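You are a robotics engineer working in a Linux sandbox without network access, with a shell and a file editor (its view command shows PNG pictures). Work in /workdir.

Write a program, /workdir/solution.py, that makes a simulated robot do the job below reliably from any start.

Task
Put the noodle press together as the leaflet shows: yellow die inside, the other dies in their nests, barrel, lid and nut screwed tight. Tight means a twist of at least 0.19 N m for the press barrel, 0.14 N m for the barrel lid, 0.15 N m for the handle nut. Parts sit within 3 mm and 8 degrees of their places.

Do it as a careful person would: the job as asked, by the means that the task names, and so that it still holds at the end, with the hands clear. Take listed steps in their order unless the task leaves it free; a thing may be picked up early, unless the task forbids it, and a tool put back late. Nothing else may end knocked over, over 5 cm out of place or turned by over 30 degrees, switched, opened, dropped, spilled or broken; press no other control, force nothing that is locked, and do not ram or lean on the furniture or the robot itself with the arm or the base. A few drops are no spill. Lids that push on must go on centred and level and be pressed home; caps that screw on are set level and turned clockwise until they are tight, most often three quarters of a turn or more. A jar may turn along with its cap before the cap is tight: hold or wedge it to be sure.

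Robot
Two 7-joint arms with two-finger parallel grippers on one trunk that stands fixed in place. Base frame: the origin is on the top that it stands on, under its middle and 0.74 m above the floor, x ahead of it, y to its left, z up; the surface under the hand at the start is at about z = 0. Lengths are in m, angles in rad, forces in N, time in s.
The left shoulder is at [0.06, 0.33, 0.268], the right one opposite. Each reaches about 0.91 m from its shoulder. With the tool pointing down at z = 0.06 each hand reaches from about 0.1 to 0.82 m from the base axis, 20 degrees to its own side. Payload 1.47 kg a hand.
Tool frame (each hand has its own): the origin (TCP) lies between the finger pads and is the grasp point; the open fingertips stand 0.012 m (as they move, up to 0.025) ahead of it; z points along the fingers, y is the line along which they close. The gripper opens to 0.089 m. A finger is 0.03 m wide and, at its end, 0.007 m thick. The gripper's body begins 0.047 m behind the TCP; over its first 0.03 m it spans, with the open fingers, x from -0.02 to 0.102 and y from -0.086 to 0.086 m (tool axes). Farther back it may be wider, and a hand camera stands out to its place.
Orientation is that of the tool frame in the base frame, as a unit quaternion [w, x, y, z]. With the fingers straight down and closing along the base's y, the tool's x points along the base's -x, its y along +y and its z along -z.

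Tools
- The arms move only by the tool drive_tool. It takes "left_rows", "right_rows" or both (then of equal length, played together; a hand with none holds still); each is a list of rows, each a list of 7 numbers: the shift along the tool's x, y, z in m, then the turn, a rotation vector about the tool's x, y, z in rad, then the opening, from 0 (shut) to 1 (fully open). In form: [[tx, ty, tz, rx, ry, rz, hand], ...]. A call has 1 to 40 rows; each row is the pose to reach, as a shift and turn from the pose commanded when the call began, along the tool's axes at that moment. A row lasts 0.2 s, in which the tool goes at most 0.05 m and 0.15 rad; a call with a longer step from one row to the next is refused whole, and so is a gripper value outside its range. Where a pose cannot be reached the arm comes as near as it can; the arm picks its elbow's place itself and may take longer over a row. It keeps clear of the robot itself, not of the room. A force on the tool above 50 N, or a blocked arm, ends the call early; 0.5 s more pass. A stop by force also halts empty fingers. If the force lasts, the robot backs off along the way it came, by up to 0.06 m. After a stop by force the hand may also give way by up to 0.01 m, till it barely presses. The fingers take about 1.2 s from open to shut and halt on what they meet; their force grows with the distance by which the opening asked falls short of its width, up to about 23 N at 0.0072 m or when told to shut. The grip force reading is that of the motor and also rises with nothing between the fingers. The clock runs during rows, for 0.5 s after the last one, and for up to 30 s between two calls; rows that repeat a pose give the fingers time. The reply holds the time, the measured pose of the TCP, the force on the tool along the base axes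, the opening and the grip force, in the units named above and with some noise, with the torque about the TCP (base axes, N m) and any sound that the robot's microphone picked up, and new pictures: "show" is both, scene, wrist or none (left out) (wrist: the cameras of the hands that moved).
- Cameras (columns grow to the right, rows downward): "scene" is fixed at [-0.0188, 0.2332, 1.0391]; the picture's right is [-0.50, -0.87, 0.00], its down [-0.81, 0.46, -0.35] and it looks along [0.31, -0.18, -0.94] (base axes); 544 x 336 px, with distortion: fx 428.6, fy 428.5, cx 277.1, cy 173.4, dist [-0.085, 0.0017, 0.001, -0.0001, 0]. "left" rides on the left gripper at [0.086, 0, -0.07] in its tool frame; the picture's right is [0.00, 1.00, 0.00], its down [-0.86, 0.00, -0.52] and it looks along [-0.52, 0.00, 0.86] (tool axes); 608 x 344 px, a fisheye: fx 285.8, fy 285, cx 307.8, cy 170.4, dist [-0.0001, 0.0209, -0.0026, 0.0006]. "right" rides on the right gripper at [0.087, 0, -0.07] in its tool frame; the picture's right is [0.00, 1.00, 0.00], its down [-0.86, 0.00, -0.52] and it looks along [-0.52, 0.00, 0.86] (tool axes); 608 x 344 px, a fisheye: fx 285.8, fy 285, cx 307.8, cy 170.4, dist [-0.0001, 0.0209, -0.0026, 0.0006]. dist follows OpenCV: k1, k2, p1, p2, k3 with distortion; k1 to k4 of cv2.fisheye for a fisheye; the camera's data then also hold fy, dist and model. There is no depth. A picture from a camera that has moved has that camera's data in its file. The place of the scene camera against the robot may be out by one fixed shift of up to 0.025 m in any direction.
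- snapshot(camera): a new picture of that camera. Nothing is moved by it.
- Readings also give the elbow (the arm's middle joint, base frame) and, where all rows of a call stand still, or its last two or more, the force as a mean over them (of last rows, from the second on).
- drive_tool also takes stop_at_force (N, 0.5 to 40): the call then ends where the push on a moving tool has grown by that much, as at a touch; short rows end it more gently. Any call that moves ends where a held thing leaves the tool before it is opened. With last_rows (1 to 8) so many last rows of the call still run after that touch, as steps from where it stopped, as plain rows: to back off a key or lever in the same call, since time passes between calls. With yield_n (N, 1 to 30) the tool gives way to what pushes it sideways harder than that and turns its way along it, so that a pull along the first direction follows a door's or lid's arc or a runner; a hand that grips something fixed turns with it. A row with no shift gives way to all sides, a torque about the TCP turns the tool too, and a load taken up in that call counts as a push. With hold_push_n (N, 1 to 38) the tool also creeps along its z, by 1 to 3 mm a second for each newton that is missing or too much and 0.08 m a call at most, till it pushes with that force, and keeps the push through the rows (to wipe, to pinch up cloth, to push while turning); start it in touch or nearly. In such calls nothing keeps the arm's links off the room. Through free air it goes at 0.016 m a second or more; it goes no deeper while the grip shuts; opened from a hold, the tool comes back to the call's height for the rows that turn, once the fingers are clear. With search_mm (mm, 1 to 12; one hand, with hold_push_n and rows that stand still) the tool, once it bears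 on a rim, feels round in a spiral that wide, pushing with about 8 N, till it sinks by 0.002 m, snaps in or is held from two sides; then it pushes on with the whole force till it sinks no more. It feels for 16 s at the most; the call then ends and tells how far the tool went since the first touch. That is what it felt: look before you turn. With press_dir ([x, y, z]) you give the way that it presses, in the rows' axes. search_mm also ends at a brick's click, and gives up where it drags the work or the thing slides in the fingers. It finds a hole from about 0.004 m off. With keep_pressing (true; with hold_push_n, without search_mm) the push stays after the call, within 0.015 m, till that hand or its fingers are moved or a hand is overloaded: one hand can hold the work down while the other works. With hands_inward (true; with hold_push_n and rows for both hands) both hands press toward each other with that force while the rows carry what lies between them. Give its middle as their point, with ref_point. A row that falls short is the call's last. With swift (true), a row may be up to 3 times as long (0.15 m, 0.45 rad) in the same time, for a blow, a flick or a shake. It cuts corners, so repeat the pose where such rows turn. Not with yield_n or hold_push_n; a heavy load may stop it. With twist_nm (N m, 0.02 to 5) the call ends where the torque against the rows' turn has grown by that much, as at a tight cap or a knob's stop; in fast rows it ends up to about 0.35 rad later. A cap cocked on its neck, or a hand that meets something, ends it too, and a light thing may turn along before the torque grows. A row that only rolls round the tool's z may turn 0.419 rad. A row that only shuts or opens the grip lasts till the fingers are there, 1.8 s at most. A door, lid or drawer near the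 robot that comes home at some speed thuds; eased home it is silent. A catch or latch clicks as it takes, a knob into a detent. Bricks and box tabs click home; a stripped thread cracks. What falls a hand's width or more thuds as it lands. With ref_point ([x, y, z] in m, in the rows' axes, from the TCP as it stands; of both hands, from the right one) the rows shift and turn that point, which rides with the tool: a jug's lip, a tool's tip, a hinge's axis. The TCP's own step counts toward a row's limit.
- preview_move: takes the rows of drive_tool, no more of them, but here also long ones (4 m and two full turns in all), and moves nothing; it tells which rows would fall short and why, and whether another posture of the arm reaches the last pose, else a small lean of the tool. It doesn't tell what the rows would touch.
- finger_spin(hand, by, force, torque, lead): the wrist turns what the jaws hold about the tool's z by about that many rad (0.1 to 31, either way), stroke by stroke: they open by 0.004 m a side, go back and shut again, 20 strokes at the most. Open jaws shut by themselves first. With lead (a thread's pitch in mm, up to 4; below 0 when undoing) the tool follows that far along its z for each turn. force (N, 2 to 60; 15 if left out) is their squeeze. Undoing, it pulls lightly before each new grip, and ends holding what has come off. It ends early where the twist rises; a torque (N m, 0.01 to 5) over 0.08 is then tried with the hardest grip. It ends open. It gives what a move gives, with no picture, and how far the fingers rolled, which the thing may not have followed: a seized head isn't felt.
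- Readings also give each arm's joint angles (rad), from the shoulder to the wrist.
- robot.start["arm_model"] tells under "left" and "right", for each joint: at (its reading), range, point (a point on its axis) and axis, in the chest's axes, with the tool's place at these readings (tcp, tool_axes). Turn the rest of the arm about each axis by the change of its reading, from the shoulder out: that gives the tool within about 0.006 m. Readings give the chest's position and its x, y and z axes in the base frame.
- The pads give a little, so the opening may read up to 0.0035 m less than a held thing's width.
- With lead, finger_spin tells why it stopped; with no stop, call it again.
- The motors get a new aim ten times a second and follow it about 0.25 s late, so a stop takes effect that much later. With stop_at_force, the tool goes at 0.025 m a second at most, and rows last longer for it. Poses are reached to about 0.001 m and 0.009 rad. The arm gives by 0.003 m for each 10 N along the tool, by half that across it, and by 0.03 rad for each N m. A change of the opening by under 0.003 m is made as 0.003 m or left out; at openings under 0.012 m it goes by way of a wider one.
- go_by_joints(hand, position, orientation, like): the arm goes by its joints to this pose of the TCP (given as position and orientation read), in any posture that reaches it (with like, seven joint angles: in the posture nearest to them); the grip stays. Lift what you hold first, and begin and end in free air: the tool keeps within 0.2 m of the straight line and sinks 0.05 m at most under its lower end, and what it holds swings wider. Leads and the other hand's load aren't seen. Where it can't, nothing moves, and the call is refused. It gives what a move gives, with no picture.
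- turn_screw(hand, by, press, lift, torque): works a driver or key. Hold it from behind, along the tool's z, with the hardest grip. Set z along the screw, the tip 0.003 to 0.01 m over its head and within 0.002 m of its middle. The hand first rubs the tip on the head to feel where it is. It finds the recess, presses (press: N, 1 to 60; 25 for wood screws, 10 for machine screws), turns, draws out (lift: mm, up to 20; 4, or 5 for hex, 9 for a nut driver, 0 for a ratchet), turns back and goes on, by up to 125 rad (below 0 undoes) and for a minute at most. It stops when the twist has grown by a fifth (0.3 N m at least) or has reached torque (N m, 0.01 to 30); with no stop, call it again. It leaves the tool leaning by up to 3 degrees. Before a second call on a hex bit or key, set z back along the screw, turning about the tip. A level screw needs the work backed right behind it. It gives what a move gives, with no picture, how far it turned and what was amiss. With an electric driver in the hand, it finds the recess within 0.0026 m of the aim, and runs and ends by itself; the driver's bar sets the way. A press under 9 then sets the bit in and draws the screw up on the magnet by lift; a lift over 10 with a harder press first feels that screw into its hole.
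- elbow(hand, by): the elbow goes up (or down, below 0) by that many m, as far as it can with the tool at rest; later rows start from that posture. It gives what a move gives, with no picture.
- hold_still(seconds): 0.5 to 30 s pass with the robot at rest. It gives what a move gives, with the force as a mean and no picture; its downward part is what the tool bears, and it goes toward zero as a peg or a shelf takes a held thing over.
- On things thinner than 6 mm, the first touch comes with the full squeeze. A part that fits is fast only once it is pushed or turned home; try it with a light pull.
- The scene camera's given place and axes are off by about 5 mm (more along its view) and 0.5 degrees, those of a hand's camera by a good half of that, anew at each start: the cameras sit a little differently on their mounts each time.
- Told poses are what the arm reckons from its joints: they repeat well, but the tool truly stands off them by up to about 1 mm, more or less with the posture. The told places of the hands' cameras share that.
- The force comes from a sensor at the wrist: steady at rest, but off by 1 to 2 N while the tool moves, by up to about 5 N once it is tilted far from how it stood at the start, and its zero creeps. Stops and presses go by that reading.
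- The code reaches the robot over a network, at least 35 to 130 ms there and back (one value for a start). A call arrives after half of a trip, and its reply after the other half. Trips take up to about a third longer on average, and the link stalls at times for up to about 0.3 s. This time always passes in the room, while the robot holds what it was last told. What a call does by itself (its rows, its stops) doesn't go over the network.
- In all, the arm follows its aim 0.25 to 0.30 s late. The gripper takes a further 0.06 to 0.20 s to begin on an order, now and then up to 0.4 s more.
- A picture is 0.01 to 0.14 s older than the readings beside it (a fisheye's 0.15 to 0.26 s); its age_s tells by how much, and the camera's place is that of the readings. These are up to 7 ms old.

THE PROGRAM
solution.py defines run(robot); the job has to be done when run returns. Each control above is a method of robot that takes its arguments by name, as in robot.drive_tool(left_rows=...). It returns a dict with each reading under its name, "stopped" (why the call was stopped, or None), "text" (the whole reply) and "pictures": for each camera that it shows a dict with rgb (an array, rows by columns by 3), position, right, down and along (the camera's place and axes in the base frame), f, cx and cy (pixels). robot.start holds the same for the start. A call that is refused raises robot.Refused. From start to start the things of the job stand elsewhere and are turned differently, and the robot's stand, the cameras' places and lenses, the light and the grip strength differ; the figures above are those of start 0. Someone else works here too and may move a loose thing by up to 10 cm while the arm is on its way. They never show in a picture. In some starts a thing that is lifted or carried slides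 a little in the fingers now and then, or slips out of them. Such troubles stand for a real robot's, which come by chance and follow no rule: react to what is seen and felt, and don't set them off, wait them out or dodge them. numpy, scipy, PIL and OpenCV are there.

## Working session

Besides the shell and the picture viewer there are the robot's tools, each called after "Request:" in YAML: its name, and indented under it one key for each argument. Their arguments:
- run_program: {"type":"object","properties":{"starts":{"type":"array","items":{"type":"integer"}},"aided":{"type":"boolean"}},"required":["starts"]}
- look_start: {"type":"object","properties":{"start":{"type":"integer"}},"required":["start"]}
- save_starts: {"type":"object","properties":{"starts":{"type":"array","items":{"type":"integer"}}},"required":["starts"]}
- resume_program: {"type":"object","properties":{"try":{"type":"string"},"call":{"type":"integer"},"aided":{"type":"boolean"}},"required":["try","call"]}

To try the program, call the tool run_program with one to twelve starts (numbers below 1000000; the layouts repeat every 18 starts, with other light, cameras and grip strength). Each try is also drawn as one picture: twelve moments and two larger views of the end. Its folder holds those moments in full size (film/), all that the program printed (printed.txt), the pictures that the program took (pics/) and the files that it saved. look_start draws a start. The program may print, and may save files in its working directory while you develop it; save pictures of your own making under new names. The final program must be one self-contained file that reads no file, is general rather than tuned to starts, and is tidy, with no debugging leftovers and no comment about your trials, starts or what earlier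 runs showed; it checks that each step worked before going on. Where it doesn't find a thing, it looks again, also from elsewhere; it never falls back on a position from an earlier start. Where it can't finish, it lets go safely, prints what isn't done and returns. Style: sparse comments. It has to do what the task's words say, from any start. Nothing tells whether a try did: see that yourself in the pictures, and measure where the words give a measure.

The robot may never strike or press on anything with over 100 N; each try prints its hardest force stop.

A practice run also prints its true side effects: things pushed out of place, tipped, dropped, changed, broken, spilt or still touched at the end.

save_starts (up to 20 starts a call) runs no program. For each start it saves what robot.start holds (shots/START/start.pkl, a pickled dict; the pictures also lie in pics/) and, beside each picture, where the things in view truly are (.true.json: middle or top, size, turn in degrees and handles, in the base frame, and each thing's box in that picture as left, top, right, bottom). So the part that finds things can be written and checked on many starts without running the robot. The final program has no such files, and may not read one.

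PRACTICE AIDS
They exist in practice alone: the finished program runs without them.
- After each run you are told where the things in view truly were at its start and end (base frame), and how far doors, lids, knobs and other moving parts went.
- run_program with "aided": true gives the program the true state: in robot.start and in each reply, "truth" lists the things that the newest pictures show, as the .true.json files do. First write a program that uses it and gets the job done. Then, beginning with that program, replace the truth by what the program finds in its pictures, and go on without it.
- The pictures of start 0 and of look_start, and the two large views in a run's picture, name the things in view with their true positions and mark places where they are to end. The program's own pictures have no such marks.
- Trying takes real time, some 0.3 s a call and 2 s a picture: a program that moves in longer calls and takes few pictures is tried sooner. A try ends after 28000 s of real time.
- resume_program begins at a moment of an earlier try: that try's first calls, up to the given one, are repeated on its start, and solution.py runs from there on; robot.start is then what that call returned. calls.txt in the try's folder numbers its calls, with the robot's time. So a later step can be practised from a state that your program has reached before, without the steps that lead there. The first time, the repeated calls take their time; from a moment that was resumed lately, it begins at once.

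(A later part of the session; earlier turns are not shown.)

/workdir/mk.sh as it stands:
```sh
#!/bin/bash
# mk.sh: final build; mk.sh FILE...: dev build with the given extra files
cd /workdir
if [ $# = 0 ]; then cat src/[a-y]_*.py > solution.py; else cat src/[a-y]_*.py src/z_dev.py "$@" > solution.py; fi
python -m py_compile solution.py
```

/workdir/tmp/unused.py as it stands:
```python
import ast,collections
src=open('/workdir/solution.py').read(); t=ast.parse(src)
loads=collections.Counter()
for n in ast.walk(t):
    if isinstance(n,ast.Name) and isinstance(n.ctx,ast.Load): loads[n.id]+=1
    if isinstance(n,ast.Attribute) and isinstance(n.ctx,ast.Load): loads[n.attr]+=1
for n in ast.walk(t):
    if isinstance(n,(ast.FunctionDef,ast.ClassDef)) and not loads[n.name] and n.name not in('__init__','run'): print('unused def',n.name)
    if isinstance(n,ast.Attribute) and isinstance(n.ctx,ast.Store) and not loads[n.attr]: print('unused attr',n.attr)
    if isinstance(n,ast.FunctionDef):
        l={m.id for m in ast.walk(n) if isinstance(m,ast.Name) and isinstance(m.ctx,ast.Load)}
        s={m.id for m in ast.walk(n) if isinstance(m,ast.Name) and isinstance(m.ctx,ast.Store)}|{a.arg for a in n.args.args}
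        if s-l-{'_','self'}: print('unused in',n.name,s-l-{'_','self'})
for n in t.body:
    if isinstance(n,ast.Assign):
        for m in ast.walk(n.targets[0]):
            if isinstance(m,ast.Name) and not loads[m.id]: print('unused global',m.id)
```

```bash
cd /workdir; grep -E "^(=====|--- ag|SEARCH|PRINT|PUT|PICK|CHECK|CLOSE|SIGHT|GRIP)" runs/051_start135/log.txt | sed -e 's/, /,/g' -e 's/ \+/ /g' | cut -c1-150 | head -16; for k in 131 132 133 134 135 136; do grep -E "^CHECK (green|orange|blue|yellow|gasket)" runs/051_start$k/log.txt | sed -e 's/err=.* s=/s=/' -e 's/true=.*tilt/tilt/' -e 's/CHECK //' -e 's/ die//' | tr '\n' ';'; echo; done
```

```text
===== green die call 69 cpu 45
PICK green die left 0.3 lean 0
SIGHT green die err=[0.1,-0.9] z=0.0/0 tilt=0.0/0 yaw=91/92 s=0.61
SIGHT green die err=[0.3,-0.8] z=0.0/0 tilt=0.0/0 yaw=90/92 s=0.69
PRINT the green die slipped out
--- again green die call 82 cpu 48
CHECK green die err=[-0.6,-0.5] z=10.0/10 tilt=0.0/0 yaw=42/-120 s=0.49 off [0.2,0.8] true=[0.372,-0.139,0.015] z=[0.01,0.019] yaw=-120.0 tilt=0
SEARCH green die err=[-0.8,-1.2] z=10.0/10 tilt=0.0/0 yaw=42/-120 True
===== orange die call 101 cpu 51
PICK orange die left 0.7 lean 22
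SIGHT orange die err=[-1.2,-1.3] z=0.0/0 tilt=0.0/0 yaw=-130/-80 s=0.66
SIGHT orange die err=[-1.8,-1.2] z=0.0/0 tilt=0.0/0 yaw=-28/-80 s=0.53
PUT orange die 0.2 [ 0.2766 -0.2414 0.0347]
PICK orange die left 0.3 lean 0
SIGHT orange die err=[-0.6,-1.4] z=0.0/0 tilt=0.0/0 yaw=126/-80 s=0.53
SIGHT orange die err=[-0.4,-1.1] z=0.0/0 tilt=0.0/0 yaw=126/-80 s=0.61
green s=0.76 off [0.4, -0.4] tilt=0;orange s=0.67 off [-0.1, -0.1] tilt=0;blue s=0.57 off [0.2, 0.8] tilt=0;yellow s=0.20 off [0.8, -0.8] tilt=0;gasket s=0.30 off [0.8, -1.0] tilt=0;
green s=0.63 off [-0.0, 0.1] tilt=0;orange s=0.64 off [0.7, 0.2] tilt=0;blue s=0.51 off [0.5, -0.8] tilt=0;yellow s=0.29 off [0.5, 0.1] tilt=0;gasket s=0.24 off [3.8, 0.7] tilt=15;
green s=0.62 off [0.8, 0.3] tilt=0;orange s=0.72 off [0.1, 0.3] tilt=0;blue s=0.68 off [0.1, -0.7] tilt=0;yellow s=0.37 off [-0.6, 0.4] tilt=0;gasket s=0.29 off [1.6, 1.4] tilt=14;
green s=0.43 off [0.1, -0.2] tilt=0;orange s=0.46 off [-0.0, -0.0] tilt=0;blue s=0.65 off [0.0, -0.3] tilt=0;yellow s=0.30 off [-0.6, 0.7] tilt=0;gasket s=0.33 off [0.8, 0.5] tilt=0;
green s=0.49 off [0.2, 0.8] tilt=0;orange s=0.68 off [-0.3, 0.6] tilt=0;blue s=0.42 off [0.4, 0.2] tilt=0;yellow s=0.18 off [0.1, -0.0] tilt=0;gasket s=0.27 off [0.3, 1.1] tilt=0;
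green s=0.71 off [-0.1, -1.6] tilt=0;orange s=0.70 off [-0.0, 0.6] tilt=0;blue s=0.66 off [0.1, 0.6] tilt=0;yellow s=0.42 off [0.2, -0.3] tilt=0;gasket s=0.28 off [1.0, -0.1] tilt=0;
```

```bash
cd /workdir; cat src/b_arm.py src/d_rig.py
```

```text
# ---------------------------------------------------------------- the robot's body

MAX_WIDTH = 0.0888


def reach_of_tips(width):
    """How far the fingertips stand ahead of the TCP; they swing on 55 mm links."""
    return np.sqrt(0.055 ** 2 - (width / 2 - 0.0089) ** 2) - 0.03


def finger_shape(width):
    w, t = 500 * width, 1000 * reach_of_tips(width)
    one = [box(15, (w, w + 7), (t - 11, t)), box(15, (w, w + 12.5), (t - 42, t - 11)),
           box(12, (w - 2, w + 24), (t - 62, t - 42))]
    return one + placed(one, pose(yaw=PI))


def hand_balls(width):
    """Spheres (x, y, z, r) in the tool frame, with the room that they are to keep."""
    fingers = balls_of(finger_shape(width)) + (0, 0, 0, 0.001)
    knuckle = 0.044 + 0.4 * width, -0.042 - 0.3 * width
    body = [(0, side * knuckle[0], knuckle[1], 0.014) for side in (-1, 1)]
    body += [(0, y, z, r) for y in (-0.03, 0, 0.03) for z, r in ((-0.068, 0.03), (-0.1, 0.036), (-0.135, 0.04))]
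    body += [(0, 0, -0.175, 0.046), (-0.04, 0, -0.102, 0.032), (0.06, 0, -0.108, 0.014), (0.093, 0, -0.083, 0.027)]
    return np.vstack([fingers, body])


MAST = np.array([(0, 0, 0.02, 0.055)] + [(x, 0, 0.092, 0.035) for x in (-0.09, -0.045, 0, 0.045)]
                + [(0.02 - z / 4, 0, z, 0.032) for z in np.arange(0.13, 1.0, 0.04)])


def rodrigues(axis, angle):
    K = np.cross(np.eye(3), axis)
    return np.eye(3) + np.sin(angle)[:, None, None] * K + (1 - np.cos(angle))[:, None, None] * (K @ K)


class Arm:
    """Kinematics of one arm; postures come in batches, a row each."""

    def __init__(self, model, chest):
        self.zero = np.array(model["at"])
        self.low, self.high = np.array(model["range"]).T
        self.points = np.array(model["point"]) + chest
        self.axes = np.array(model["axis"]) / norm(model["axis"])[:, None]
        self.tool = pose(*np.array(model["tcp"]) + chest)
        self.tool[:3, :3] = Rotation.from_matrix(np.array(model["tool_axes"]).T).as_matrix()
        self.base, self.roll_sense = self.points[0, :2], np.sign(self.axes[6] @ self.tool[:3, 2])
        self.random = np.random.default_rng(0)
        self.column = np.array([(*self.base, z, 0.05) for z in np.arange(0.04, 0.25, 0.03)]
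                               + [(*self.base, -0.015, 0.07)])

    def forward(self, q):
        """Tool poses, and a point on and the direction of each joint's axis."""
        R, t = np.tile(np.eye(3), (len(q), 1, 1)), np.zeros((len(q), 3))
        points, axes = [], []
        for point, axis, angle in zip(self.points, self.axes, (q - self.zero).T):
            points.append(R @ point + t)
            axes.append(R @ axis)
            R = R @ rodrigues(axis, angle)
            t = points[-1] - R @ point
        T = np.tile(np.eye(4), (len(q), 1, 1))
        T[:, :3, :3], T[:, :3, 3] = R, t
        return T @ self.tool, np.stack(points, 1), np.stack(axes, 1)

    def follow(self, goals, q, steps=4):
        """Postures for the goal poses by the least joint motion, and whether they get there."""
        for step in range(steps + 1):
            T, points, axes = self.forward(q)
            shift = goals[:, :3, 3] - T[:, :3, 3]
            turn = Rotation.from_matrix(goals[:, :3, :3] @ T[:, :3, :3].transpose(0, 2, 1)).as_rotvec()
            if step == steps:
                return q, (norm(shift) < 3e-4) & (norm(turn) < 2e-3)
            J = np.concatenate([np.cross(axes, T[:, None, :3, 3] - points), 0.3 * axes], 2)
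            error = np.c_[shift, 0.3 * turn][..., None]
            change = (J @ np.linalg.solve(J.transpose(0, 2, 1) @ J + 1e-4 * np.eye(6), error))[..., 0]
            q = q + change / np.maximum(1, np.abs(change).max(1, keepdims=True) / 0.5)

    def postures(self, goals, tries=1):
        """`tries` postures for each goal, the plainest first, and whether they reach it."""
        goals = np.repeat(goals, tries, 0)
        number = np.arange(len(goals)) % tries
        wrist = goals[:, :2, 3] - 0.2 * goals[:, :2, 2] - self.base
        span = np.clip(norm(wrist), 0.2, 0.65)
        azimuth = np.arctan2(wrist[:, 1], wrist[:, 0]) * self.axes[0, 2]
        swing, zero = 0.6 * ((number + 1) // 2) * (-1) ** number, 0 * span
        q = np.c_[azimuth + swing, 2.5 * span - 0.9, -swing, 3.3 - 3 * span, zero, zero + 0.8, zero]
        q[number > 4] = self.random.uniform(self.low, self.high, q[number > 4].shape)
        x_axis = (goals[:, None, :3, 0] @ self.forward(q)[0][:, :3, :3])[:, 0]
        q[:, 6] += np.arctan2(x_axis[:, 1], x_axis[:, 0]) * self.roll_sense
        for _ in range(8):
            q[:, 1::2] = np.clip(q[:, 1::2], self.low[1::2] + 0.2, self.high[1::2] - 0.2)
            q, there = self.follow(goals, q)
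        q[:, ::2] = wrap(q[:, ::2])
        return q, there

    def folded(self, bearings, radius, height, roll):
        """Postures with the tool pointing down at this distance from the base, and the last joint at `roll`."""
        q = self.postures(np.array([pose(*self.base, height, a) @ downward((radius, 0, 0), 0) for a in bearings]))[0]
        q[:, 6] = roll
        return q

    def waypoints(self, ends, count):
        """Postures to pass between two ends: straight over them, or about `count` at random and some folded ones."""
        ways = self.random.uniform((-0.7, -0.7, 1), (0.7, 0.7, 1), (count // 15, 3)) if count else np.array([(0, 0, 1)])
        q, found = np.repeat(ends, len(ways), 0), []
        tools = self.forward(q)[0]
        for height in np.arange(0.05, 0.36, 0.08 if count else 0.05):
            q, there = self.follow(shifted(tools, height * np.tile(ways, (2, 1))), q, 8)
            found.append(q[there])
        if count:
            points = self.random.uniform((0.1, -0.35, 0.2), (0.5, 0.35, 0.5), (count, 3)) + (0, self.base[1], 0)
            q, there = self.postures(np.array([downward(p, 0) for p in points]), 3)
            q[:, 6] = self.random.uniform(-2.9, 2.9, len(q))
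            found.append(q[there])
            found += [self.folded(turns(10) + self.random.random(), 0.15, 0.46, roll) for roll in (-2.4, 2.4)]
        q = np.vstack(found)
        return q[self.slack(q) > 0.06]

    def apart(self, postures, q):
        """How far the joints of each of these postures lie from those of q, at the most."""
        points = self.forward(np.vstack([postures, q]))[1]
        return norm(points[:-1] - points[-1]).max(1)

    def slack(self, q):
        return np.minimum(q - self.low, self.high - q).min(-1)

    def balls(self, q, load):
        """Spheres of the upper arm, of the forearm, and of the wrist with `load` (tool frame)."""
        T, P, A = self.forward(q)
        shoulder, top, elbow, wrist, flange = P[:, 1], P[:, 2], P[:, 3], P[:, 4], P[:, 6]
        root = wrist - A[:, 4] * ((wrist - elbow) * A[:, 4]).sum(1, keepdims=True)
        head = flange - A[:, 6] * ((flange - wrist) * A[:, 6]).sum(1, keepdims=True)

        def chain(a, b, count, radius):
            return np.stack([np.c_[a + (b - a) * k, np.full(len(q), radius)] for k in np.linspace(0, 1, count)], 1)

        def across(centre, axis, half, radius):
            return chain(centre - half * axis, centre + half * axis, 3, radius)

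        upper = [across(shoulder + k * (top - shoulder), A[:, 1], 0.065, 0.052) for k in (0, 0.2, 0.4)]
        upper += [chain(shoulder + 0.6 * (top - shoulder), top, 3, 0.056)]
        fore = [across(elbow, A[:, 3], 0.05, 0.052), across(root, A[:, 3], 0.04, 0.052), chain(root, wrist, 8, 0.054)]
        hand = [across(wrist, A[:, 5], 0.035, 0.05), chain(head, head + 0.03 * T[:, :3, 2], 2, 0.048),
                np.dstack([carry(T, load[:, :3]), np.tile(load[:, 3], (len(q), 1))])]
        return [np.concatenate(part, 1) for part in (upper, fore, hand)]


def ball_gap(a, b):
    """The least gap between two sets of spheres, for each posture."""
    square = (a[..., :3] ** 2).sum(-1)[..., None] + (b[..., :3] ** 2).sum(-1)[..., None, :]
    span = np.sqrt(np.maximum(square - 2 * a[..., :3] @ np.swapaxes(b[..., :3], -1, -2), 0))
    return (span - a[..., 3, None] - b[..., None, :, 3]).min((-1, -2))


# ---------------------------------------------------------------- moving

class NoWay(Trouble):
    """No free way was found; nothing has moved."""


class Refusal(Trouble):
    """The robot turned a call down."""


TRAVEL_HEIGHT, SELF_ROOM = 0.15, 0.028


class Spot:
    """A pose for one hand. `way` has the postures there and at `back` from it, between which the hand goes straight;
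    `park` is the posture in which the other arm is to wait."""

    def __init__(self, hand, goal, back, way, park, cost, index):
        self.hand, self.goal, self.back, self.way = hand, goal, back, way
        self.park, self.cost, self.index = park, cost, index


class Rig:
    """The robot, what is known of the things round it, and collision-free moves among them."""

    def __init__(self, robot):
        self.robot, self.state = robot, robot.start
        chest = np.array(self.state["chest position"])
        self.arms = {hand: Arm(self.state["arm_model"][hand], chest) for hand in HANDS}
        self.parks = {hand: self.joints(hand)[None] for hand in HANDS}
        self.mounts = {hand: np.eye(4) for hand in HANDS}
        self.aim = {hand: self.tool(hand) for hand in HANDS}
        self.opening = {hand: self.width(hand) for hand in HANDS}
        self.held, self.way_out = dict.fromkeys(HANDS), dict.fromkeys(HANDS)
        self.things, self.walls = {}, []
        self.attempt = 0

    def tool(self, hand):
        T = pose(*self.state[hand + "_position"])
        T[:3, :3] = Rotation.from_quat(np.roll(self.state[hand + "_orientation"], -1)).as_matrix()
        return T

    def joints(self, hand):
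        return np.array(self.state[hand + "_joint angles"])

    def width(self, hand):
        return min(self.state[hand + "_grip_width"], MAX_WIDTH)

    def solids(self, ignore=()):
        return [s for name, T in self.things.items() if name not in ignore for s in placed(SHAPES[name], T)]

    def load(self, hand):
        return load_of(self.width(hand), *self.held[hand] or ())

    def body(self, hand, q=None, load=None):
        """Spheres of an arm, for the other one to keep off; the fingers may come close."""
        q, load = self.joints(hand) if q is None else q, self.load(hand) if load is None else load
        load = load - np.outer(load[:, 2] > -0.035, (0, 0, 0, SELF_ROOM))
        return np.concatenate(self.arms[hand].balls(np.atleast_2d(q), load), 1).reshape(-1, 4)

    def view(self, hand):
        """The hand's picture in the last reply."""
        own, far = (self.arms[h].balls(self.joints(h)[None], hand_balls(self.width(h))) for h in (hand, other(hand)))
        balls = np.vstack([np.concatenate(own[:2] + far, 1)[0], MAST, *(arm.column for arm in self.arms.values())])
        return View(self.state["pictures"][hand], self.mounts[hand], self.tool(hand), self.width(hand), balls)

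    def look(self, hand):
        self.drive(hand, np.zeros((1, 6)), show="wrist")
        return self.view(hand)

    def clearance(self, hand, q, load, solids, others):
        """The least room between this arm and the table, the solids, the other spheres and itself."""
        upper, fore, end = self.arms[hand].balls(q, load)
        balls = np.concatenate([upper, fore, end], 1)
        table = balls[..., 2] + np.where(balls[..., 3] < 0.013, 0.02, -0.004)
        gap = (np.minimum(distance(solids + self.walls, balls[..., :3]), table) - balls[..., 3]).min(1)
        moving, columns = balls[:, upper.shape[1]:], np.vstack([arm.column for arm in self.arms.values()])
        own = np.min([ball_gap(end, upper), ball_gap(end[:, 5:], fore[:, :-2]), ball_gap(moving, columns),
                      ball_gap(balls, others), ball_gap(balls, MAST) + 0.02], 0)
        return np.minimum(gap, 2 * (own - SELF_ROOM))

    def spots(self, hand, goals, back, load, ignore=(), costs=0.0, others=None, sweep=0.0):
        """The goals that this hand can freely reach along -back, and roll on from by `sweep`; the best first."""
        arm, goals = self.arms[hand], np.array(goals)
        backs = np.broadcast_to(back, (len(goals), 3))
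        park = self.park_for(other(hand), goals[:, :3, 3].mean(0)) if others is None else None
        others = self.body(other(hand), park) if others is None else others
        solids = self.solids(ignore)
        costs = costs + 0.5 * self.attempt * arm.random.random(len(goals))
        tries = 5 + min(300 // len(goals), 80)
        q, there = arm.postures(goals, tries)
        index = np.repeat(np.arange(len(goals)), tries)
        room, slack, first = np.full(len(q), np.inf), np.full(len(q), np.inf), q
        for share in np.linspace(0, 1, 4):
            keep = there & (room > 0) & (np.minimum(slack, arm.slack(q)) > 0.1)
            q, first, index, room, slack = q[keep], first[keep], index[keep], room[keep], slack[keep]
            if not len(q):
                return []
            q, there = arm.follow(shifted(goals[index], share * backs[index]), q, 6)
            for roll in np.linspace(0, sweep, 5) if sweep and not share else [0]:
                rolled = q + np.r_[np.zeros(6), roll * arm.roll_sense]
                slack = np.minimum(slack, arm.slack(rolled))
                room = np.minimum(room, self.clearance(hand, rolled, load, solids, others))
        cost = (costs[index] + 3 * np.exp(-room / 0.004) + np.exp(-room / 0.02) + 2 * np.exp(-slack / 0.2)
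                + 0.15 * q[:, 2] ** 2 + 0.25 * q[:, 4] ** 2 + 0.5 * np.maximum(1.2 - q[:, 3], 0))
        return [Spot(hand, goals[index[k]], backs[index[k]], np.array([first[k], q[k]]), park, cost[k], index[k])
                for k in np.argsort(cost) if there[k] and room[k] > 0 and slack[k] > 0.1]

    def route(self, hand, goal):
        """Postures from here to the goal posture, with free straight joint moves between them."""
        arm, load, others = self.arms[hand], self.load(hand), self.body(other(hand))
        solids = self.solids()
        ends = np.array([self.joints(hand), goal])
        tools = arm.forward(ends)[0]
        end_room = self.clearance(hand, ends, load, solids, others)

        def lowest(T):
            return (carry(T, load[:, :3])[..., 2] - load[:, 3]).min(1)

        def free(q):
            T = arm.forward(q)[0]
            away = T[:, None, :3, 3] - tools[:, :3, 3]
            needed = np.minimum((end_room + 0.3 * norm(away)).min(1), room) - 0.002
            height = np.minimum((lowest(tools) + norm(away[..., :2])).min(1), TRAVEL_HEIGHT) - 0.01
            return (self.clearance(hand, q, load, solids, others) > needed) & (lowest(T) > height)

        def joined(a, b):
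            return free(np.linspace(a, b, int(np.abs((a - b) * (1, 1, 1, 1, 0.6, 0.6, 0.3)).max() / 0.03) + 2)).all()

        nodes = ends
        for count, room in ((0, 0.035), (40, 0.035), (60, 0.018), (150, 0.012)):
            nodes = np.vstack([nodes, arm.waypoints(ends, count)])
            path = shortest_path(nodes[free(nodes) | (np.arange(len(nodes)) < 2)], joined)
            if path:
                return path
        raise NoWay(f"no free way for the {hand} arm")

    def call(self, method, **arguments):
        try:
            self.state = getattr(self.robot, method)(**arguments)
        except self.robot.Refused as refusal:
            raise Refusal(str(refusal)) from refusal
        for hand in HANDS:
            if self.held[hand] and self.width(hand) < self.opening[hand] + 0.002:
                name, self.held[hand] = self.held[hand][0], None
                self.aim[hand] = self.tool(hand)
                fall = self.aim[hand][:3, 3] * np.linspace((1, 1, 0), (1, 1, 1), 50)
                landings = (distance(self.solids(["leaflet"]), fall) < 0.01) | (fall[:, 2] == 0)
                self.things[name] = pose(*fall[landings][-1])
                raise Trouble(f"the {name} slipped out")
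        return self.state["stopped"]

    def travel(self, hand, goal):
        """Go to a posture through free air, in legs short enough to stay on the planned way."""
        self.withdraw(hand)
        path = self.route(hand, goal)
        for a, b in zip(path, path[1:]):
            legs = int(np.ceil(np.abs((a - b) * (1, 1, 1, 1, 0.7, 0.7, 0.2)).max() / 0.7 - 0.01))
            for q in np.linspace(a, b, legs + 1)[1:]:
                stopped = self.leg(hand, q)
                if stopped or self.arms[hand].apart(q, self.joints(hand)) > 0.06:
                    raise Trouble(f"the {hand} arm left its way ({stopped})")

    def leg(self, hand, q):
        way = self.arms[hand].forward(np.linspace(self.joints(hand), q, 41)[1:])[0]
        quaternion = np.roll(Rotation.from_matrix(way[-1, :3, :3]).as_quat(), 1)
        try:
            stopped = self.call("go_by_joints", hand=hand, position=way[-1, :3, 3].tolist(),
                                orientation=quaternion.tolist(), like=q.tolist())
        except Refusal:
            # Joint moves keep wider of the robot than rows do.
            for part in (way[:20], way[20:]):
                if self.drive(hand, [to_vector(T) for T in inverse(self.aim[hand]) @ part]) or self.out_of_reach():
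                    return "rows fell short"
            return None
        self.aim[hand] = self.tool(hand) if stopped else way[-1]
        return stopped

    def drive(self, hand, steps, **options):
        """Play (shift, turn) steps, given from the commanded pose."""
        rows = [[*map(float, step), self.opening[hand] / MAX_WIDTH] for step in steps]
        stopped = self.call("drive_tool", **{hand + "_rows": rows}, **options)
        astray = stopped or self.out_of_reach() or "hold_push_n" in options
        self.aim[hand] = self.tool(hand) if astray else self.aim[hand] @ from_vector(steps[-1])
        return stopped

    def out_of_reach(self):
        return "out of reach" in self.state["text"]

    def line(self, hand, goal, step=0.03, touch=None):
        """Go straight to the goal; with `touch` (N), tell whether a touch ended the move."""
        options = {"stop_at_force": touch} if touch else {}
        for allowed in (1, 2):
            move = to_vector(inverse(self.aim[hand]) @ goal)
            count = min(int(max(norm(move[:3]) / step, norm(move[3:]) / 0.12)) + 1, 40)
            stopped = self.drive(hand, np.linspace(0, 1, count + 1)[1:, None] * move, **options)
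            if stopped and not touch:
                break
            miss = to_vector(inverse(self.tool(hand)) @ goal)
            if stopped or norm(miss[:3]) < 0.002 * allowed and norm(miss[3:]) < 0.02 * allowed:
                return bool(stopped)
            self.aim[hand] = self.tool(hand)
        raise Trouble(f"the {hand} hand fell short ({stopped})")

    def jaws(self, hand, width):
        self.opening[hand] = float(np.clip(width, 0, MAX_WIDTH))
        self.drive(hand, np.zeros((1, 6)))
        return self.width(hand)

    def go(self, spot):
        hand, idle = spot.hand, other(spot.hand)
        self.withdraw(hand)
        parked = self.arms[idle].apart(self.parks[idle], self.joints(idle)).min() < 0.05
        if spot.park is not None and not (parked and ball_gap(self.body(hand, spot.way), self.body(idle)) > 0.09):
            try:
                self.park(idle, spot.park)
            except NoWay:
                self.park(hand)
                self.park(idle, spot.park)
        self.travel(hand, spot.way[1])
        self.way_out[hand] = spot.goal[:3, 3] + spot.back

    def withdraw(self, hand):
        """Back straight out to where the last approach began."""
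        point, self.way_out[hand] = self.way_out[hand], None
        if point is not None and norm(point - self.aim[hand][:3, 3]) > 0.003:
            self.line(hand, shifted(self.aim[hand], point - self.aim[hand][:3, 3]))

    def choose_parks(self):
        """Each arm waits folded, out to its own side and off the wall."""
        for hand, arm in self.arms.items():
            bearings = np.radians([77, 95, 115, 135, 155, 172]) * np.sign(arm.base[1])
            q = np.vstack([arm.folded(bearings, radius, 0.38, 0) for radius in (0.3, 0.45)])
            room = self.clearance(hand, q, hand_balls(MAX_WIDTH), self.solids(), MAST)
            self.parks[hand] = q[room >= min(room.max(), 0.04)]

    def park_for(self, hand, point):
        """The first waiting posture that keeps well off the air over a point."""
        air = np.array([(*point[:2], z, 0) for z in np.arange(0.1, 0.6, 0.05)])
        gaps = ball_gap(np.concatenate(self.arms[hand].balls(self.parks[hand], self.load(hand)), 1), air)
        return self.parks[hand][np.argmax(np.minimum(gaps, 0.2))]

    def park(self, hand, posture=None):
        """Go to this waiting posture, or else to the one with the most room."""
        if posture is None:
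            room = self.clearance(hand, self.parks[hand], self.load(hand), [], self.body(other(hand)))
            posture = self.parks[hand][np.argmax(np.minimum(room, 0.1))]
        if self.arms[hand].apart(posture, self.joints(hand)) > 0.05:
            self.travel(hand, posture)


def other(hand):
    return HANDS[hand == "left"]


def shortest_path(stops, joined):
    """From the first of the postures to the second, over pairs that are `joined`; that is tried only when needed."""
    length = norm((stops[:, None] - stops) * (1, 1, 0.7, 0.7, 0.5, 0.5, 0.2)) + 0.1
    if len(stops) > 20:
        length = length ** 2
    tried = set()
    for _ in range(200):
        before = dijkstra(length, indices=0, return_predecessors=True)[1]
        if before[1] < 0:
            break
        path = [1]
        while path[0]:
            path.insert(0, before[path[0]])
        for a, b in set(zip(path, path[1:])) - tried:
            if not joined(stops[a], stops[b]):
                length[a, b] = length[b, a] = np.inf
                break
            tried.add((a, b))
        else:
            for k in range(len(path) - 2, 0, -1):
                if joined(stops[path[k - 1]], stops[path[k + 1]]):
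                    del path[k]
            return list(stops[path])
    return None


def load_of(width, name=None, grip=None):
    """Spheres of a hand and of the thing that it holds at the pose `grip`."""
    return np.vstack([hand_balls(width)] + ([balls_of(placed(SHAPES[name], grip))] if name else []))
```

```bash
cd /workdir; cat src/c_wfind.py
```

```text
# ---------------------------------------------------------------- finding things

CELL = 0.0025
ON_TABLE = (0.004, 0.004, 0, 0, 0, 0.1)
ANY_WAY = np.array([0.005, 0.005, 0.006, 0.2, 0.2, 0.15])

# The log of brightness, red / green and green / blue against the table's, each with its spread.
STEEL = (0, 0.7), (-0.13, 0.08), (-0.22, 0.11)
TONES = {
    "table": ((0, 0.6), (0, 0.07), (0, 0.1)),
    "leaflet": ((0.3, 0.5), (-0.12, 0.1), (-0.2, 0.1)),
    "stand": ((-0.6, 0.6), (0.62, 0.25), (-0.18, 0.15)),
    "green die": ((-0.3, 0.6), (-0.6, 0.25), (0.2, 0.25)),
    "orange die": ((-0.25, 0.6), (0.41, 0.13), (0.4, 0.25)),
    "blue die": ((-0.25, 0.6), (-0.53, 0.2), (-0.7, 0.2)),
    "yellow die": ((-0.15, 0.6), (0.05, 0.12), (0.85, 0.4)),
    "gasket": ((-0.8, 0.6), (0.6, 0.22), (0.03, 0.13)),
    "holder": STEEL, "barrel": STEEL, "plunger": STEEL, "lid": STEEL,
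    "buffer ring": ((-1.2, 0.4), (-0.07, 0.1), (-0.14, 0.14)),
    "handle": ((-0.33, 0.4), (0.165, 0.08), (0.18, 0.12)),
    "nut": ((-0.9, 0.4), (-0.12, 0.1), (-0.2, 0.13)),
}


def likeness(image, name):
    middle, spread = np.float32(TONES[name]).T
    return np.exp((np.log((image + 0.1) / 1.1) @ TO_TONE - middle) ** 2 @ (-0.5 / spread ** 2))


def tint(name, T, views, blockers):
    """The share of a thing's outline that has its colour beside it."""
    shares = [np.zeros(5)]
    for view in views:
        _, uv, normals = trace(view, placed(SHAPES[name], T), blockers)
        shares.append(likeness(sample(view.image, uv[:, None] + normals[:, None] * [[-1.5], [1.5]]), name).max(1))
    return np.concatenate(shares).mean()


def flip(name):
    """The turn that puts a thing upside down in its own place."""
    return pose(z=hull_of(SHAPES[name])[:, 2].max(), roll=PI)


def middle_of(name, T):
    return (T + T @ flip(name))[:3, 3] / 2


def heights_of(name, T):
    return carry(T, hull_of(SHAPES[name]))[:, 2]


def grounded(name, T, point=(0, 0)):
    """T, shifted to touch the table with the thing's middle over a point."""
    return shifted(T, np.r_[point[:2] - middle_of(name, T)[:2], -heights_of(name, T).min()])


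def tipped(T, angle):
    """T, turned by so much towards upright."""
    axis = np.cross(T[:3, 2], (0, 0, 1))
    return from_vector(np.r_[0, 0, 0, axis / (norm(axis) + 1e-9) * angle]) @ T


def settled(name, T, point=(0, 0)):
    """Like grounded, with the thing tipped the short way to stand or lie level."""
    return grounded(name, tipped(T, wrap(tilt_of(T), PI / 2)), point)


def lying(name, roll=PI / 2):
    return grounded(name, pose(roll=roll))


class Look:
    """How a thing that lies at `rest` shows from above. Its section at `height` repeats after a turn of `period`;
    `variants` are poses that only its whole outline tells apart. `usual` is the score of a plain sighting."""

    def __init__(self, name, height, usual=1.0, period=0.0, variants=(np.eye(4),), rest=np.eye(4), section=None):
        self.name, self.usual, self.height, self.variants, self.rest = name, usual, height, variants, rest
        self.shape = placed(SHAPES[name], rest)
        inside, outside = section or (self.shape, [])
        reach = norm(balls_of(inside + outside)[:, :2]).max() + 0.012 if period else 0.03
        self.yaws = -np.arange(0, period, 0.002 / reach + 0.025) if period else [0.0]
        count = 3 * int(max(reach, 0.03) / CELL) + 16
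        steps = np.arange(-count, count + 1) * CELL / 3
        points = np.dstack(np.meshgrid(steps, steps, height - 0.004)).reshape(-1, 3)
        mask, around = (np.float32(hidden(solids, points, np.array([0, 0, 50.0]))).reshape(len(steps), -1)
                        for solids in (inside, outside))
        if not outside:
            around = cv2.dilate(mask, cv2.getStructuringElement(cv2.MORPH_ELLIPSE, (25, 25))) - mask
        self.masks = np.dstack([mask, around])

    def templates(self, yaw):
        size = len(self.masks)
        turn = cv2.getRotationMatrix2D((size // 2,) * 2, -np.degrees(yaw), 1)
        turned = cv2.warpAffine(self.masks, turn, (size, size))
        inside, around = cv2.resize(turned, (size // 3,) * 2, interpolation=cv2.INTER_AREA).transpose(2, 0, 1)
        edges = edge_field(np.dstack([inside] * 3), 0.5)
        return inside / inside.sum() - around / around.sum(), edges / norm(edges).sum()

    def fit(self, T, views, blockers):
        return best_fit(self.shape, [T @ variant for variant in self.variants], views, ON_TABLE, blockers)


LEAFLET_FOOT = ([box(210, (-95, -65), (0, 1))],
                [box(210, (-110, -95), (0, 1))] + [box(x, (-100, -65), (0, 1)) for x in ((-300, -215), (215, 300))])
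EITHER_WAY = pose(), pose(yaw=PI)
LOOKS = [
    Look("leaflet", 0, 0.4, PI, section=LEAFLET_FOOT),
    Look("stand", 0.01, 0.27, PI, EITHER_WAY),
    *(Look(name, 0.01, 0.4) for name in DIES),
    Look("gasket", 0.018, 0.25, rest=pose(z=0.014)),
    Look("plunger", 0.01, 0.42),
    Look("buffer ring", 0.01, 0.42),
    Look("nut", 0.018, 0.55),
    Look("lid", 0.018, 0.45),
    Look("holder", 0.03, 0.28, variants=[pose(yaw=a) for a in turns(16)[:8]]),
    Look("barrel", 0.03, 0.3, PI, EITHER_WAY, lying("barrel")),
    Look("handle", 0.018, 0.3, PI),
]
FALLEN_LOOKS = [
    Look("gasket", 0.005),
    Look("barrel", 0.08, section=([disc(26, 0, 80, 22)], [])),
    Look("plunger", 0.014, period=2 * PI, rest=lying("plunger", np.radians(99))),
    *(Look(name, lying(name)[2, 3], period=PI, variants=EITHER_WAY, rest=lying(name))
      for name in (*DIES, "holder", "lid", "buffer ring", "handle", "nut")),
]


def sharpness(view, points):
    """How much of the picture a level patch at each point takes."""
    ray = view.eye - points
    return view.sees(points) * np.maximum(ray[..., 2], 0) / norm(ray) ** 3


def best_views(views, point, count=4):
    around = point + 0.02 * np.array([(1, 0, 0), (0, 1, 0), (-1, 0, 0), (0, -1, 0), (0, 0, 0)])
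    merits = np.array([sharpness(view, around).mean() for view in views])
    return [views[k] for k in np.argsort(-merits)[:count] if merits[k] > 0.2 * merits.max()]


def printed(T, views):
    """Near 1 where the views agree on print in the plane of a leaflet at T."""
    face = carry(T @ BOARD, np.dstack(np.meshgrid(np.arange(-0.2, 0.2, 0.004), np.arange(0.01, 0.29, 0.004), 0.0)))
    marks = []
    for view in views:
        grey = sample(view.image, view.project(face)).mean(2)
        mark = cv2.GaussianBlur(grey, (0, 0), 1.5) - cv2.GaussianBlur(grey, (0, 0), 5)
        marks.append(mark * cv2.erode(np.uint8(view.sees(face)), np.ones((9, 9))))
    return np.clip(np.mean(np.sum(marks, 0) ** 2 - np.sum(np.square(marks), 0)) / 0.03, 0, 1)


def face_grid(T, half):
    """Points half a millimetre apart, `half` to each side of T's origin."""
    steps = np.arange(-half, half + 1) * 0.0005
    return carry(T, np.dstack(np.meshgrid(steps, steps, 0.0)))


def darkness(view, grid):
    """How much darker than its surroundings each point is."""
    grey = np.log(sample(view.image, view.project(grid)).mean(2) + 0.05)
    return cv2.morphologyEx(grey, cv2.MORPH_BLACKHAT, np.ones((17, 17)))


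def right_way_up(name, T, views):
    """Whether holes show in the face where T has them: the top of a die, the foot of the nut.
    A part with two like faces is taken to have its top up."""
    if name not in (*DIES, "nut"):
        return T[2, 2] > 0 or name not in ("gasket", "buffer ring", "handle")
    votes, dark = 0, 0.5 if name == "nut" else 0.09
    for (face, holed), view in itertools.product(((T, name == "nut"), (T @ flip(name), name != "nut")), views):
        grid, ray = face_grid(face, int(1200 * SHAPES[name][0].radius)), face[:3, 3] - view.eye
        if ray @ face[:3, 2] > 0.3 * norm(ray) and view.sees(grid).all():
            votes += np.clip(np.percentile(darkness(view, grid), 92) / dark - 1, -0.5, 0.5) * (1 if holed else -1)
    return votes >= 0


def patterned(name, T, views):
    """T, turned so that the holes of a die lie where the views show them."""
    if name not in HOLES:
        return T
    turned = np.array([pose(yaw=yaw) for yaw in turns(180)])
    holes = HOLES[name] @ turned[:, :2, :2].transpose(0, 2, 1) + np.array([(0, 0), *ring(8)])[:, None, None]
    face = face_grid(T @ pose(z=0.009), 40)
    merit = sum(sample(darkness(view, face), 40 + 2 * holes).mean(-1).max(0) for view in views)
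    return T @ turned[np.argmax(merit)]


def free_fit(name, T, views, blockers):
    """A score for a part that lies near T in any attitude, either way up, and its pose."""
    half, found = pose(z=flip(name)[2, 3] / 2), []
    for over in (pose(), pose(roll=PI))[:1 + (name in ("holder", "barrel", "lid"))]:
        middle = T @ half @ over
        for scale in (1, 0.5):
            middle, support = best_fit(placed(SHAPES[name], inverse(half)), [middle], views, scale * ANY_WAY, blockers)
        seen = middle @ inverse(half)
        core = carry(seen, balls_of(SHAPES[name])[:, :3])
        apart = np.mean(np.minimum(distance(blockers, core), core[:, 2]) > -0.001)
        found.append((support * np.sqrt(tint(name, seen, views, blockers)) * apart ** 2, seen))
    return max(found, key=lambda result: result[0])


class Plan:
    """The views, laid onto level planes round a centre."""

    def __init__(self, views, centre, half):
        self.views, self.height, self.layer = views, None, None
        self.grid = np.dstack(np.meshgrid(*(np.arange(c - h, c + h, CELL) for c, h in zip(centre, half)), 0.0))

    def lay(self, height, names):
        """At this height: how well each place is seen, how like each named thing it is, and its edges."""
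        points, total, edges, likenesses = self.grid + (0, 0, height), 0.1, 0, dict.fromkeys(names, 0)
        for view in self.views:
            merit = cv2.erode(np.float32(sharpness(view, points)), np.ones((3, 3)))
            image = sample(view.image, view.project(points))
            total += merit
            edges += merit[..., None] * edge_field(image, view.floor * np.sqrt(merit + 1) * CELL * view.focal[0])
            for name in likenesses:
                likenesses[name] += merit * likeness(image, name)
        return 1 - 0.1 / total, {name: like / total for name, like in likenesses.items()}, edges / total[..., None]

    def proposals(self, look, layer, base=0.0):
        """Rows of merit, colour contrast, yaw, x, y and z, and the share of table round the place; the best first."""
        seen, likenesses, edges = layer
        best = np.full((3,) + seen.shape, -1.0, np.float32)
        for yaw in look.yaws:
            patch, rim = look.templates(yaw)
            pairs = (likenesses[look.name], patch), (edges[..., 0], rim[..., 0]), (edges[..., 1], rim[..., 1])
            colour, *lines = (cv2.filter2D(image, -1, mask, borderType=cv2.BORDER_CONSTANT) for image, mask in pairs)
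            merit = colour + sum(lines)
            better = merit > best[0]
            best[0][better], best[1][better], best[2][better] = merit[better], colour[better], yaw
        window = (len(look.masks) // 3 + 12,) * 2
        table = cv2.blur(likenesses["table"], window) / (cv2.blur(seen, window) + 1e-6)
        peaks = (best[0] == cv2.dilate(best[0], np.ones((13, 13)))) & (best[1] > 0.04)
        found = np.c_[best[:, peaks].T, self.grid[peaks] + (0, 0, base), table[peaks]]
        return found[np.argsort(-found[:, 0])]

    def find(self, names, taken):
        """The poses of those of the named things that plainly lie on the table as laid out; no two share a place."""
        places, best = [], {}
        looks = sorted((look for look in LOOKS if look.name in names), key=lambda look: look.height)
        for height, group in itertools.groupby(looks, lambda look: look.height):
            group = list(group)
            layer = self.lay(height, ["table"] + [look.name for look in group])
            for look in group:
                found = self.proposals(look, layer)
                free = distance(taken, found[:, 3:6] + (0, 0, 0.005)) > 0.008
                on_table = (found[:, 6] > 0.33) | (look.name == "leaflet")
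                for _, colour, yaw, x, y, _, _ in found[free & on_table][:4]:
                    views = best_views(self.views, np.array([x, y, height]))
                    if not views:
                        continue
                    T, support = look.fit(pose(x, y, 0, yaw), views, taken)
                    if look.name == "leaflet":
                        support *= printed(T, self.views)
                    places.append(T[:3, 3])
                    key = names.index(look.name), np.argmax(norm(places - T[:3, 3]) < 0.035)
                    sighting = support * np.sqrt(colour) / look.usual, patterned(look.name, T @ look.rest, views)
                    best[key] = max(sighting, best.get(key, sighting), key=lambda s: s[0])
        scores = np.zeros((len(names), len(places)))
        for key, (score, _) in best.items():
            scores[key] = score * (score > 0.55)
        return {names[i]: best[i, j][1] for i, j in zip(*linear_sum_assignment(-scores)) if scores[i, j]}

    def fallen(self, name, bearers, bounds, bases):
        """Scored poses of a part that may lie in any way, on the table or on `bearers` at the heights `bases`."""
        guesses, found, taken = [], [], bearers + bounds
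        for look, base in itertools.product([look for look in LOOKS + FALLEN_LOOKS if look.name == name], bases):
            rows = self.proposals(look, self.lay(base + look.height, ["table", name]), base)
            borne = distance(bearers, rows[:, 3:6]) < 0.035 if base else True
            clear = distance(taken, rows[:, 3:6] + (0, 0, look.height + 0.004)) > 0.002
            guesses += [(merit, pose(x, y, z, yaw), look) for merit, _, yaw, x, y, z, _ in rows[borne & clear][:2]]
        for _, T, look in sorted(guesses, key=lambda guess: -guess[0])[:8]:
            views = best_views(self.views, T[:3, 3] + (0, 0, look.height))
            if views:
                score, T = free_fit(name, look.fit(T, views, taken)[0] @ look.rest, views, taken)
                hull = carry(T, hull_of(SHAPES[name]))
                borne = np.minimum(distance(bearers, hull), hull[:, 2]).min() < 0.012
                if borne and distance(bounds, hull).min() > -0.004:
                    found.append((score, T))
        return sorted(found, key=lambda result: -result[0])
```

```bash
cd /workdir; ./mk.sh; python tmp/unused.py; awk 'length>120' solution.py | wc -l; wc -l solution.py; grep -n "open(\|pickle\|truth" solution.py; cp solution.py tmp/solution_052.py; cat tmp/cp.py; ls runs/034_start26/pics | head -5;  ls runs/034_start26/pics | wc -l; head -c 600 runs/034_start26/calls.txt
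```

```text
0
1873 solution.py
"""cp.py RUN x y z half pic.. : crops of a final run's pictures round a point"""
import sys,json,glob,cv2,numpy as np
def crop(run,n,p,half=0.05,size=200):
    f=glob.glob(f'/workdir/runs/{run}/pics/{int(n):03d}_*.png')[0]; j=json.load(open(f[:-3]+'json')); im=cv2.imread(f)
    R=np.array([j['right'],j['down'],j['along']]); l=R@(np.array(p)-j['position']); s=np.hypot(*l[:2]); a=np.arctan2(s,l[2])
    uv=l[:2]*a*np.polyval(np.r_[j['dist'][::-1],1],a*a)/s*j['f']+(j['cx'],j['cy']); h=half/np.linalg.norm(l)*j['f']
    k=size/2/h; out=cv2.warpAffine(im,np.array([[k,0,size/2-k*uv[0]],[0,k,size/2-k*uv[1]]]),(size,size),flags=cv2.INTER_CUBIC)
    out=(255*np.clip(out/np.percentile(out,99.5),0,1)**0.8).astype(np.uint8)[::-1,::-1].copy()
    cv2.putText(out,f'{run[-2:]}:{n}',(2,12),0,0.4,(0,255,255)); return out
def save(ims,cols):
    while len(ims)%cols: ims.append(ims[0]*0)
    cv2.imwrite('/workdir/tmp/a.png',np.vstack([np.hstack(ims[i:i+cols]) for i in range(0,len(ims),cols)]))
if __name__=='__main__':
    a=sys.argv; save([crop(a[1],n,list(map(float,a[2:5])),float(a[5])) for n in a[6:]],min(len(a)-6,6))
000_left.json
000_left.png
000_right.json
000_right.png
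000_scene.json
176
1 2.1 s drive_tool
2 3.1 s drive_tool
3 3.9 s drive_tool
4 5.9 s drive_tool
5 6.9 s drive_tool
6 7.8 s drive_tool
7 18.7 s go_by_joints
8 20.2 s go_by_joints
9 21.8 s go_by_joints
10 23.5 s go_by_joints
11 26.6 s go_by_joints
12 29.8 s go_by_joints
13 30.6 s drive_tool
14 32.8 s go_by_joints
15 35.0 s go_by_joints
16 35.8 s drive_tool
17 37.4 s go_by_joints
18 38.2 s drive_tool
19 40.6 s go_by_joints
20 42.2 s drive_tool
21 45.8 s go_by_joints
22 46.6 s drive_tool
23 48.8 s go_by_joints
24 50.9 s go_by_joints
25 52.5 s drive_tool
26 54.9 s go_by_joints
27 56.3 s go_by_joints
28 58.6 s go_by_jo
```

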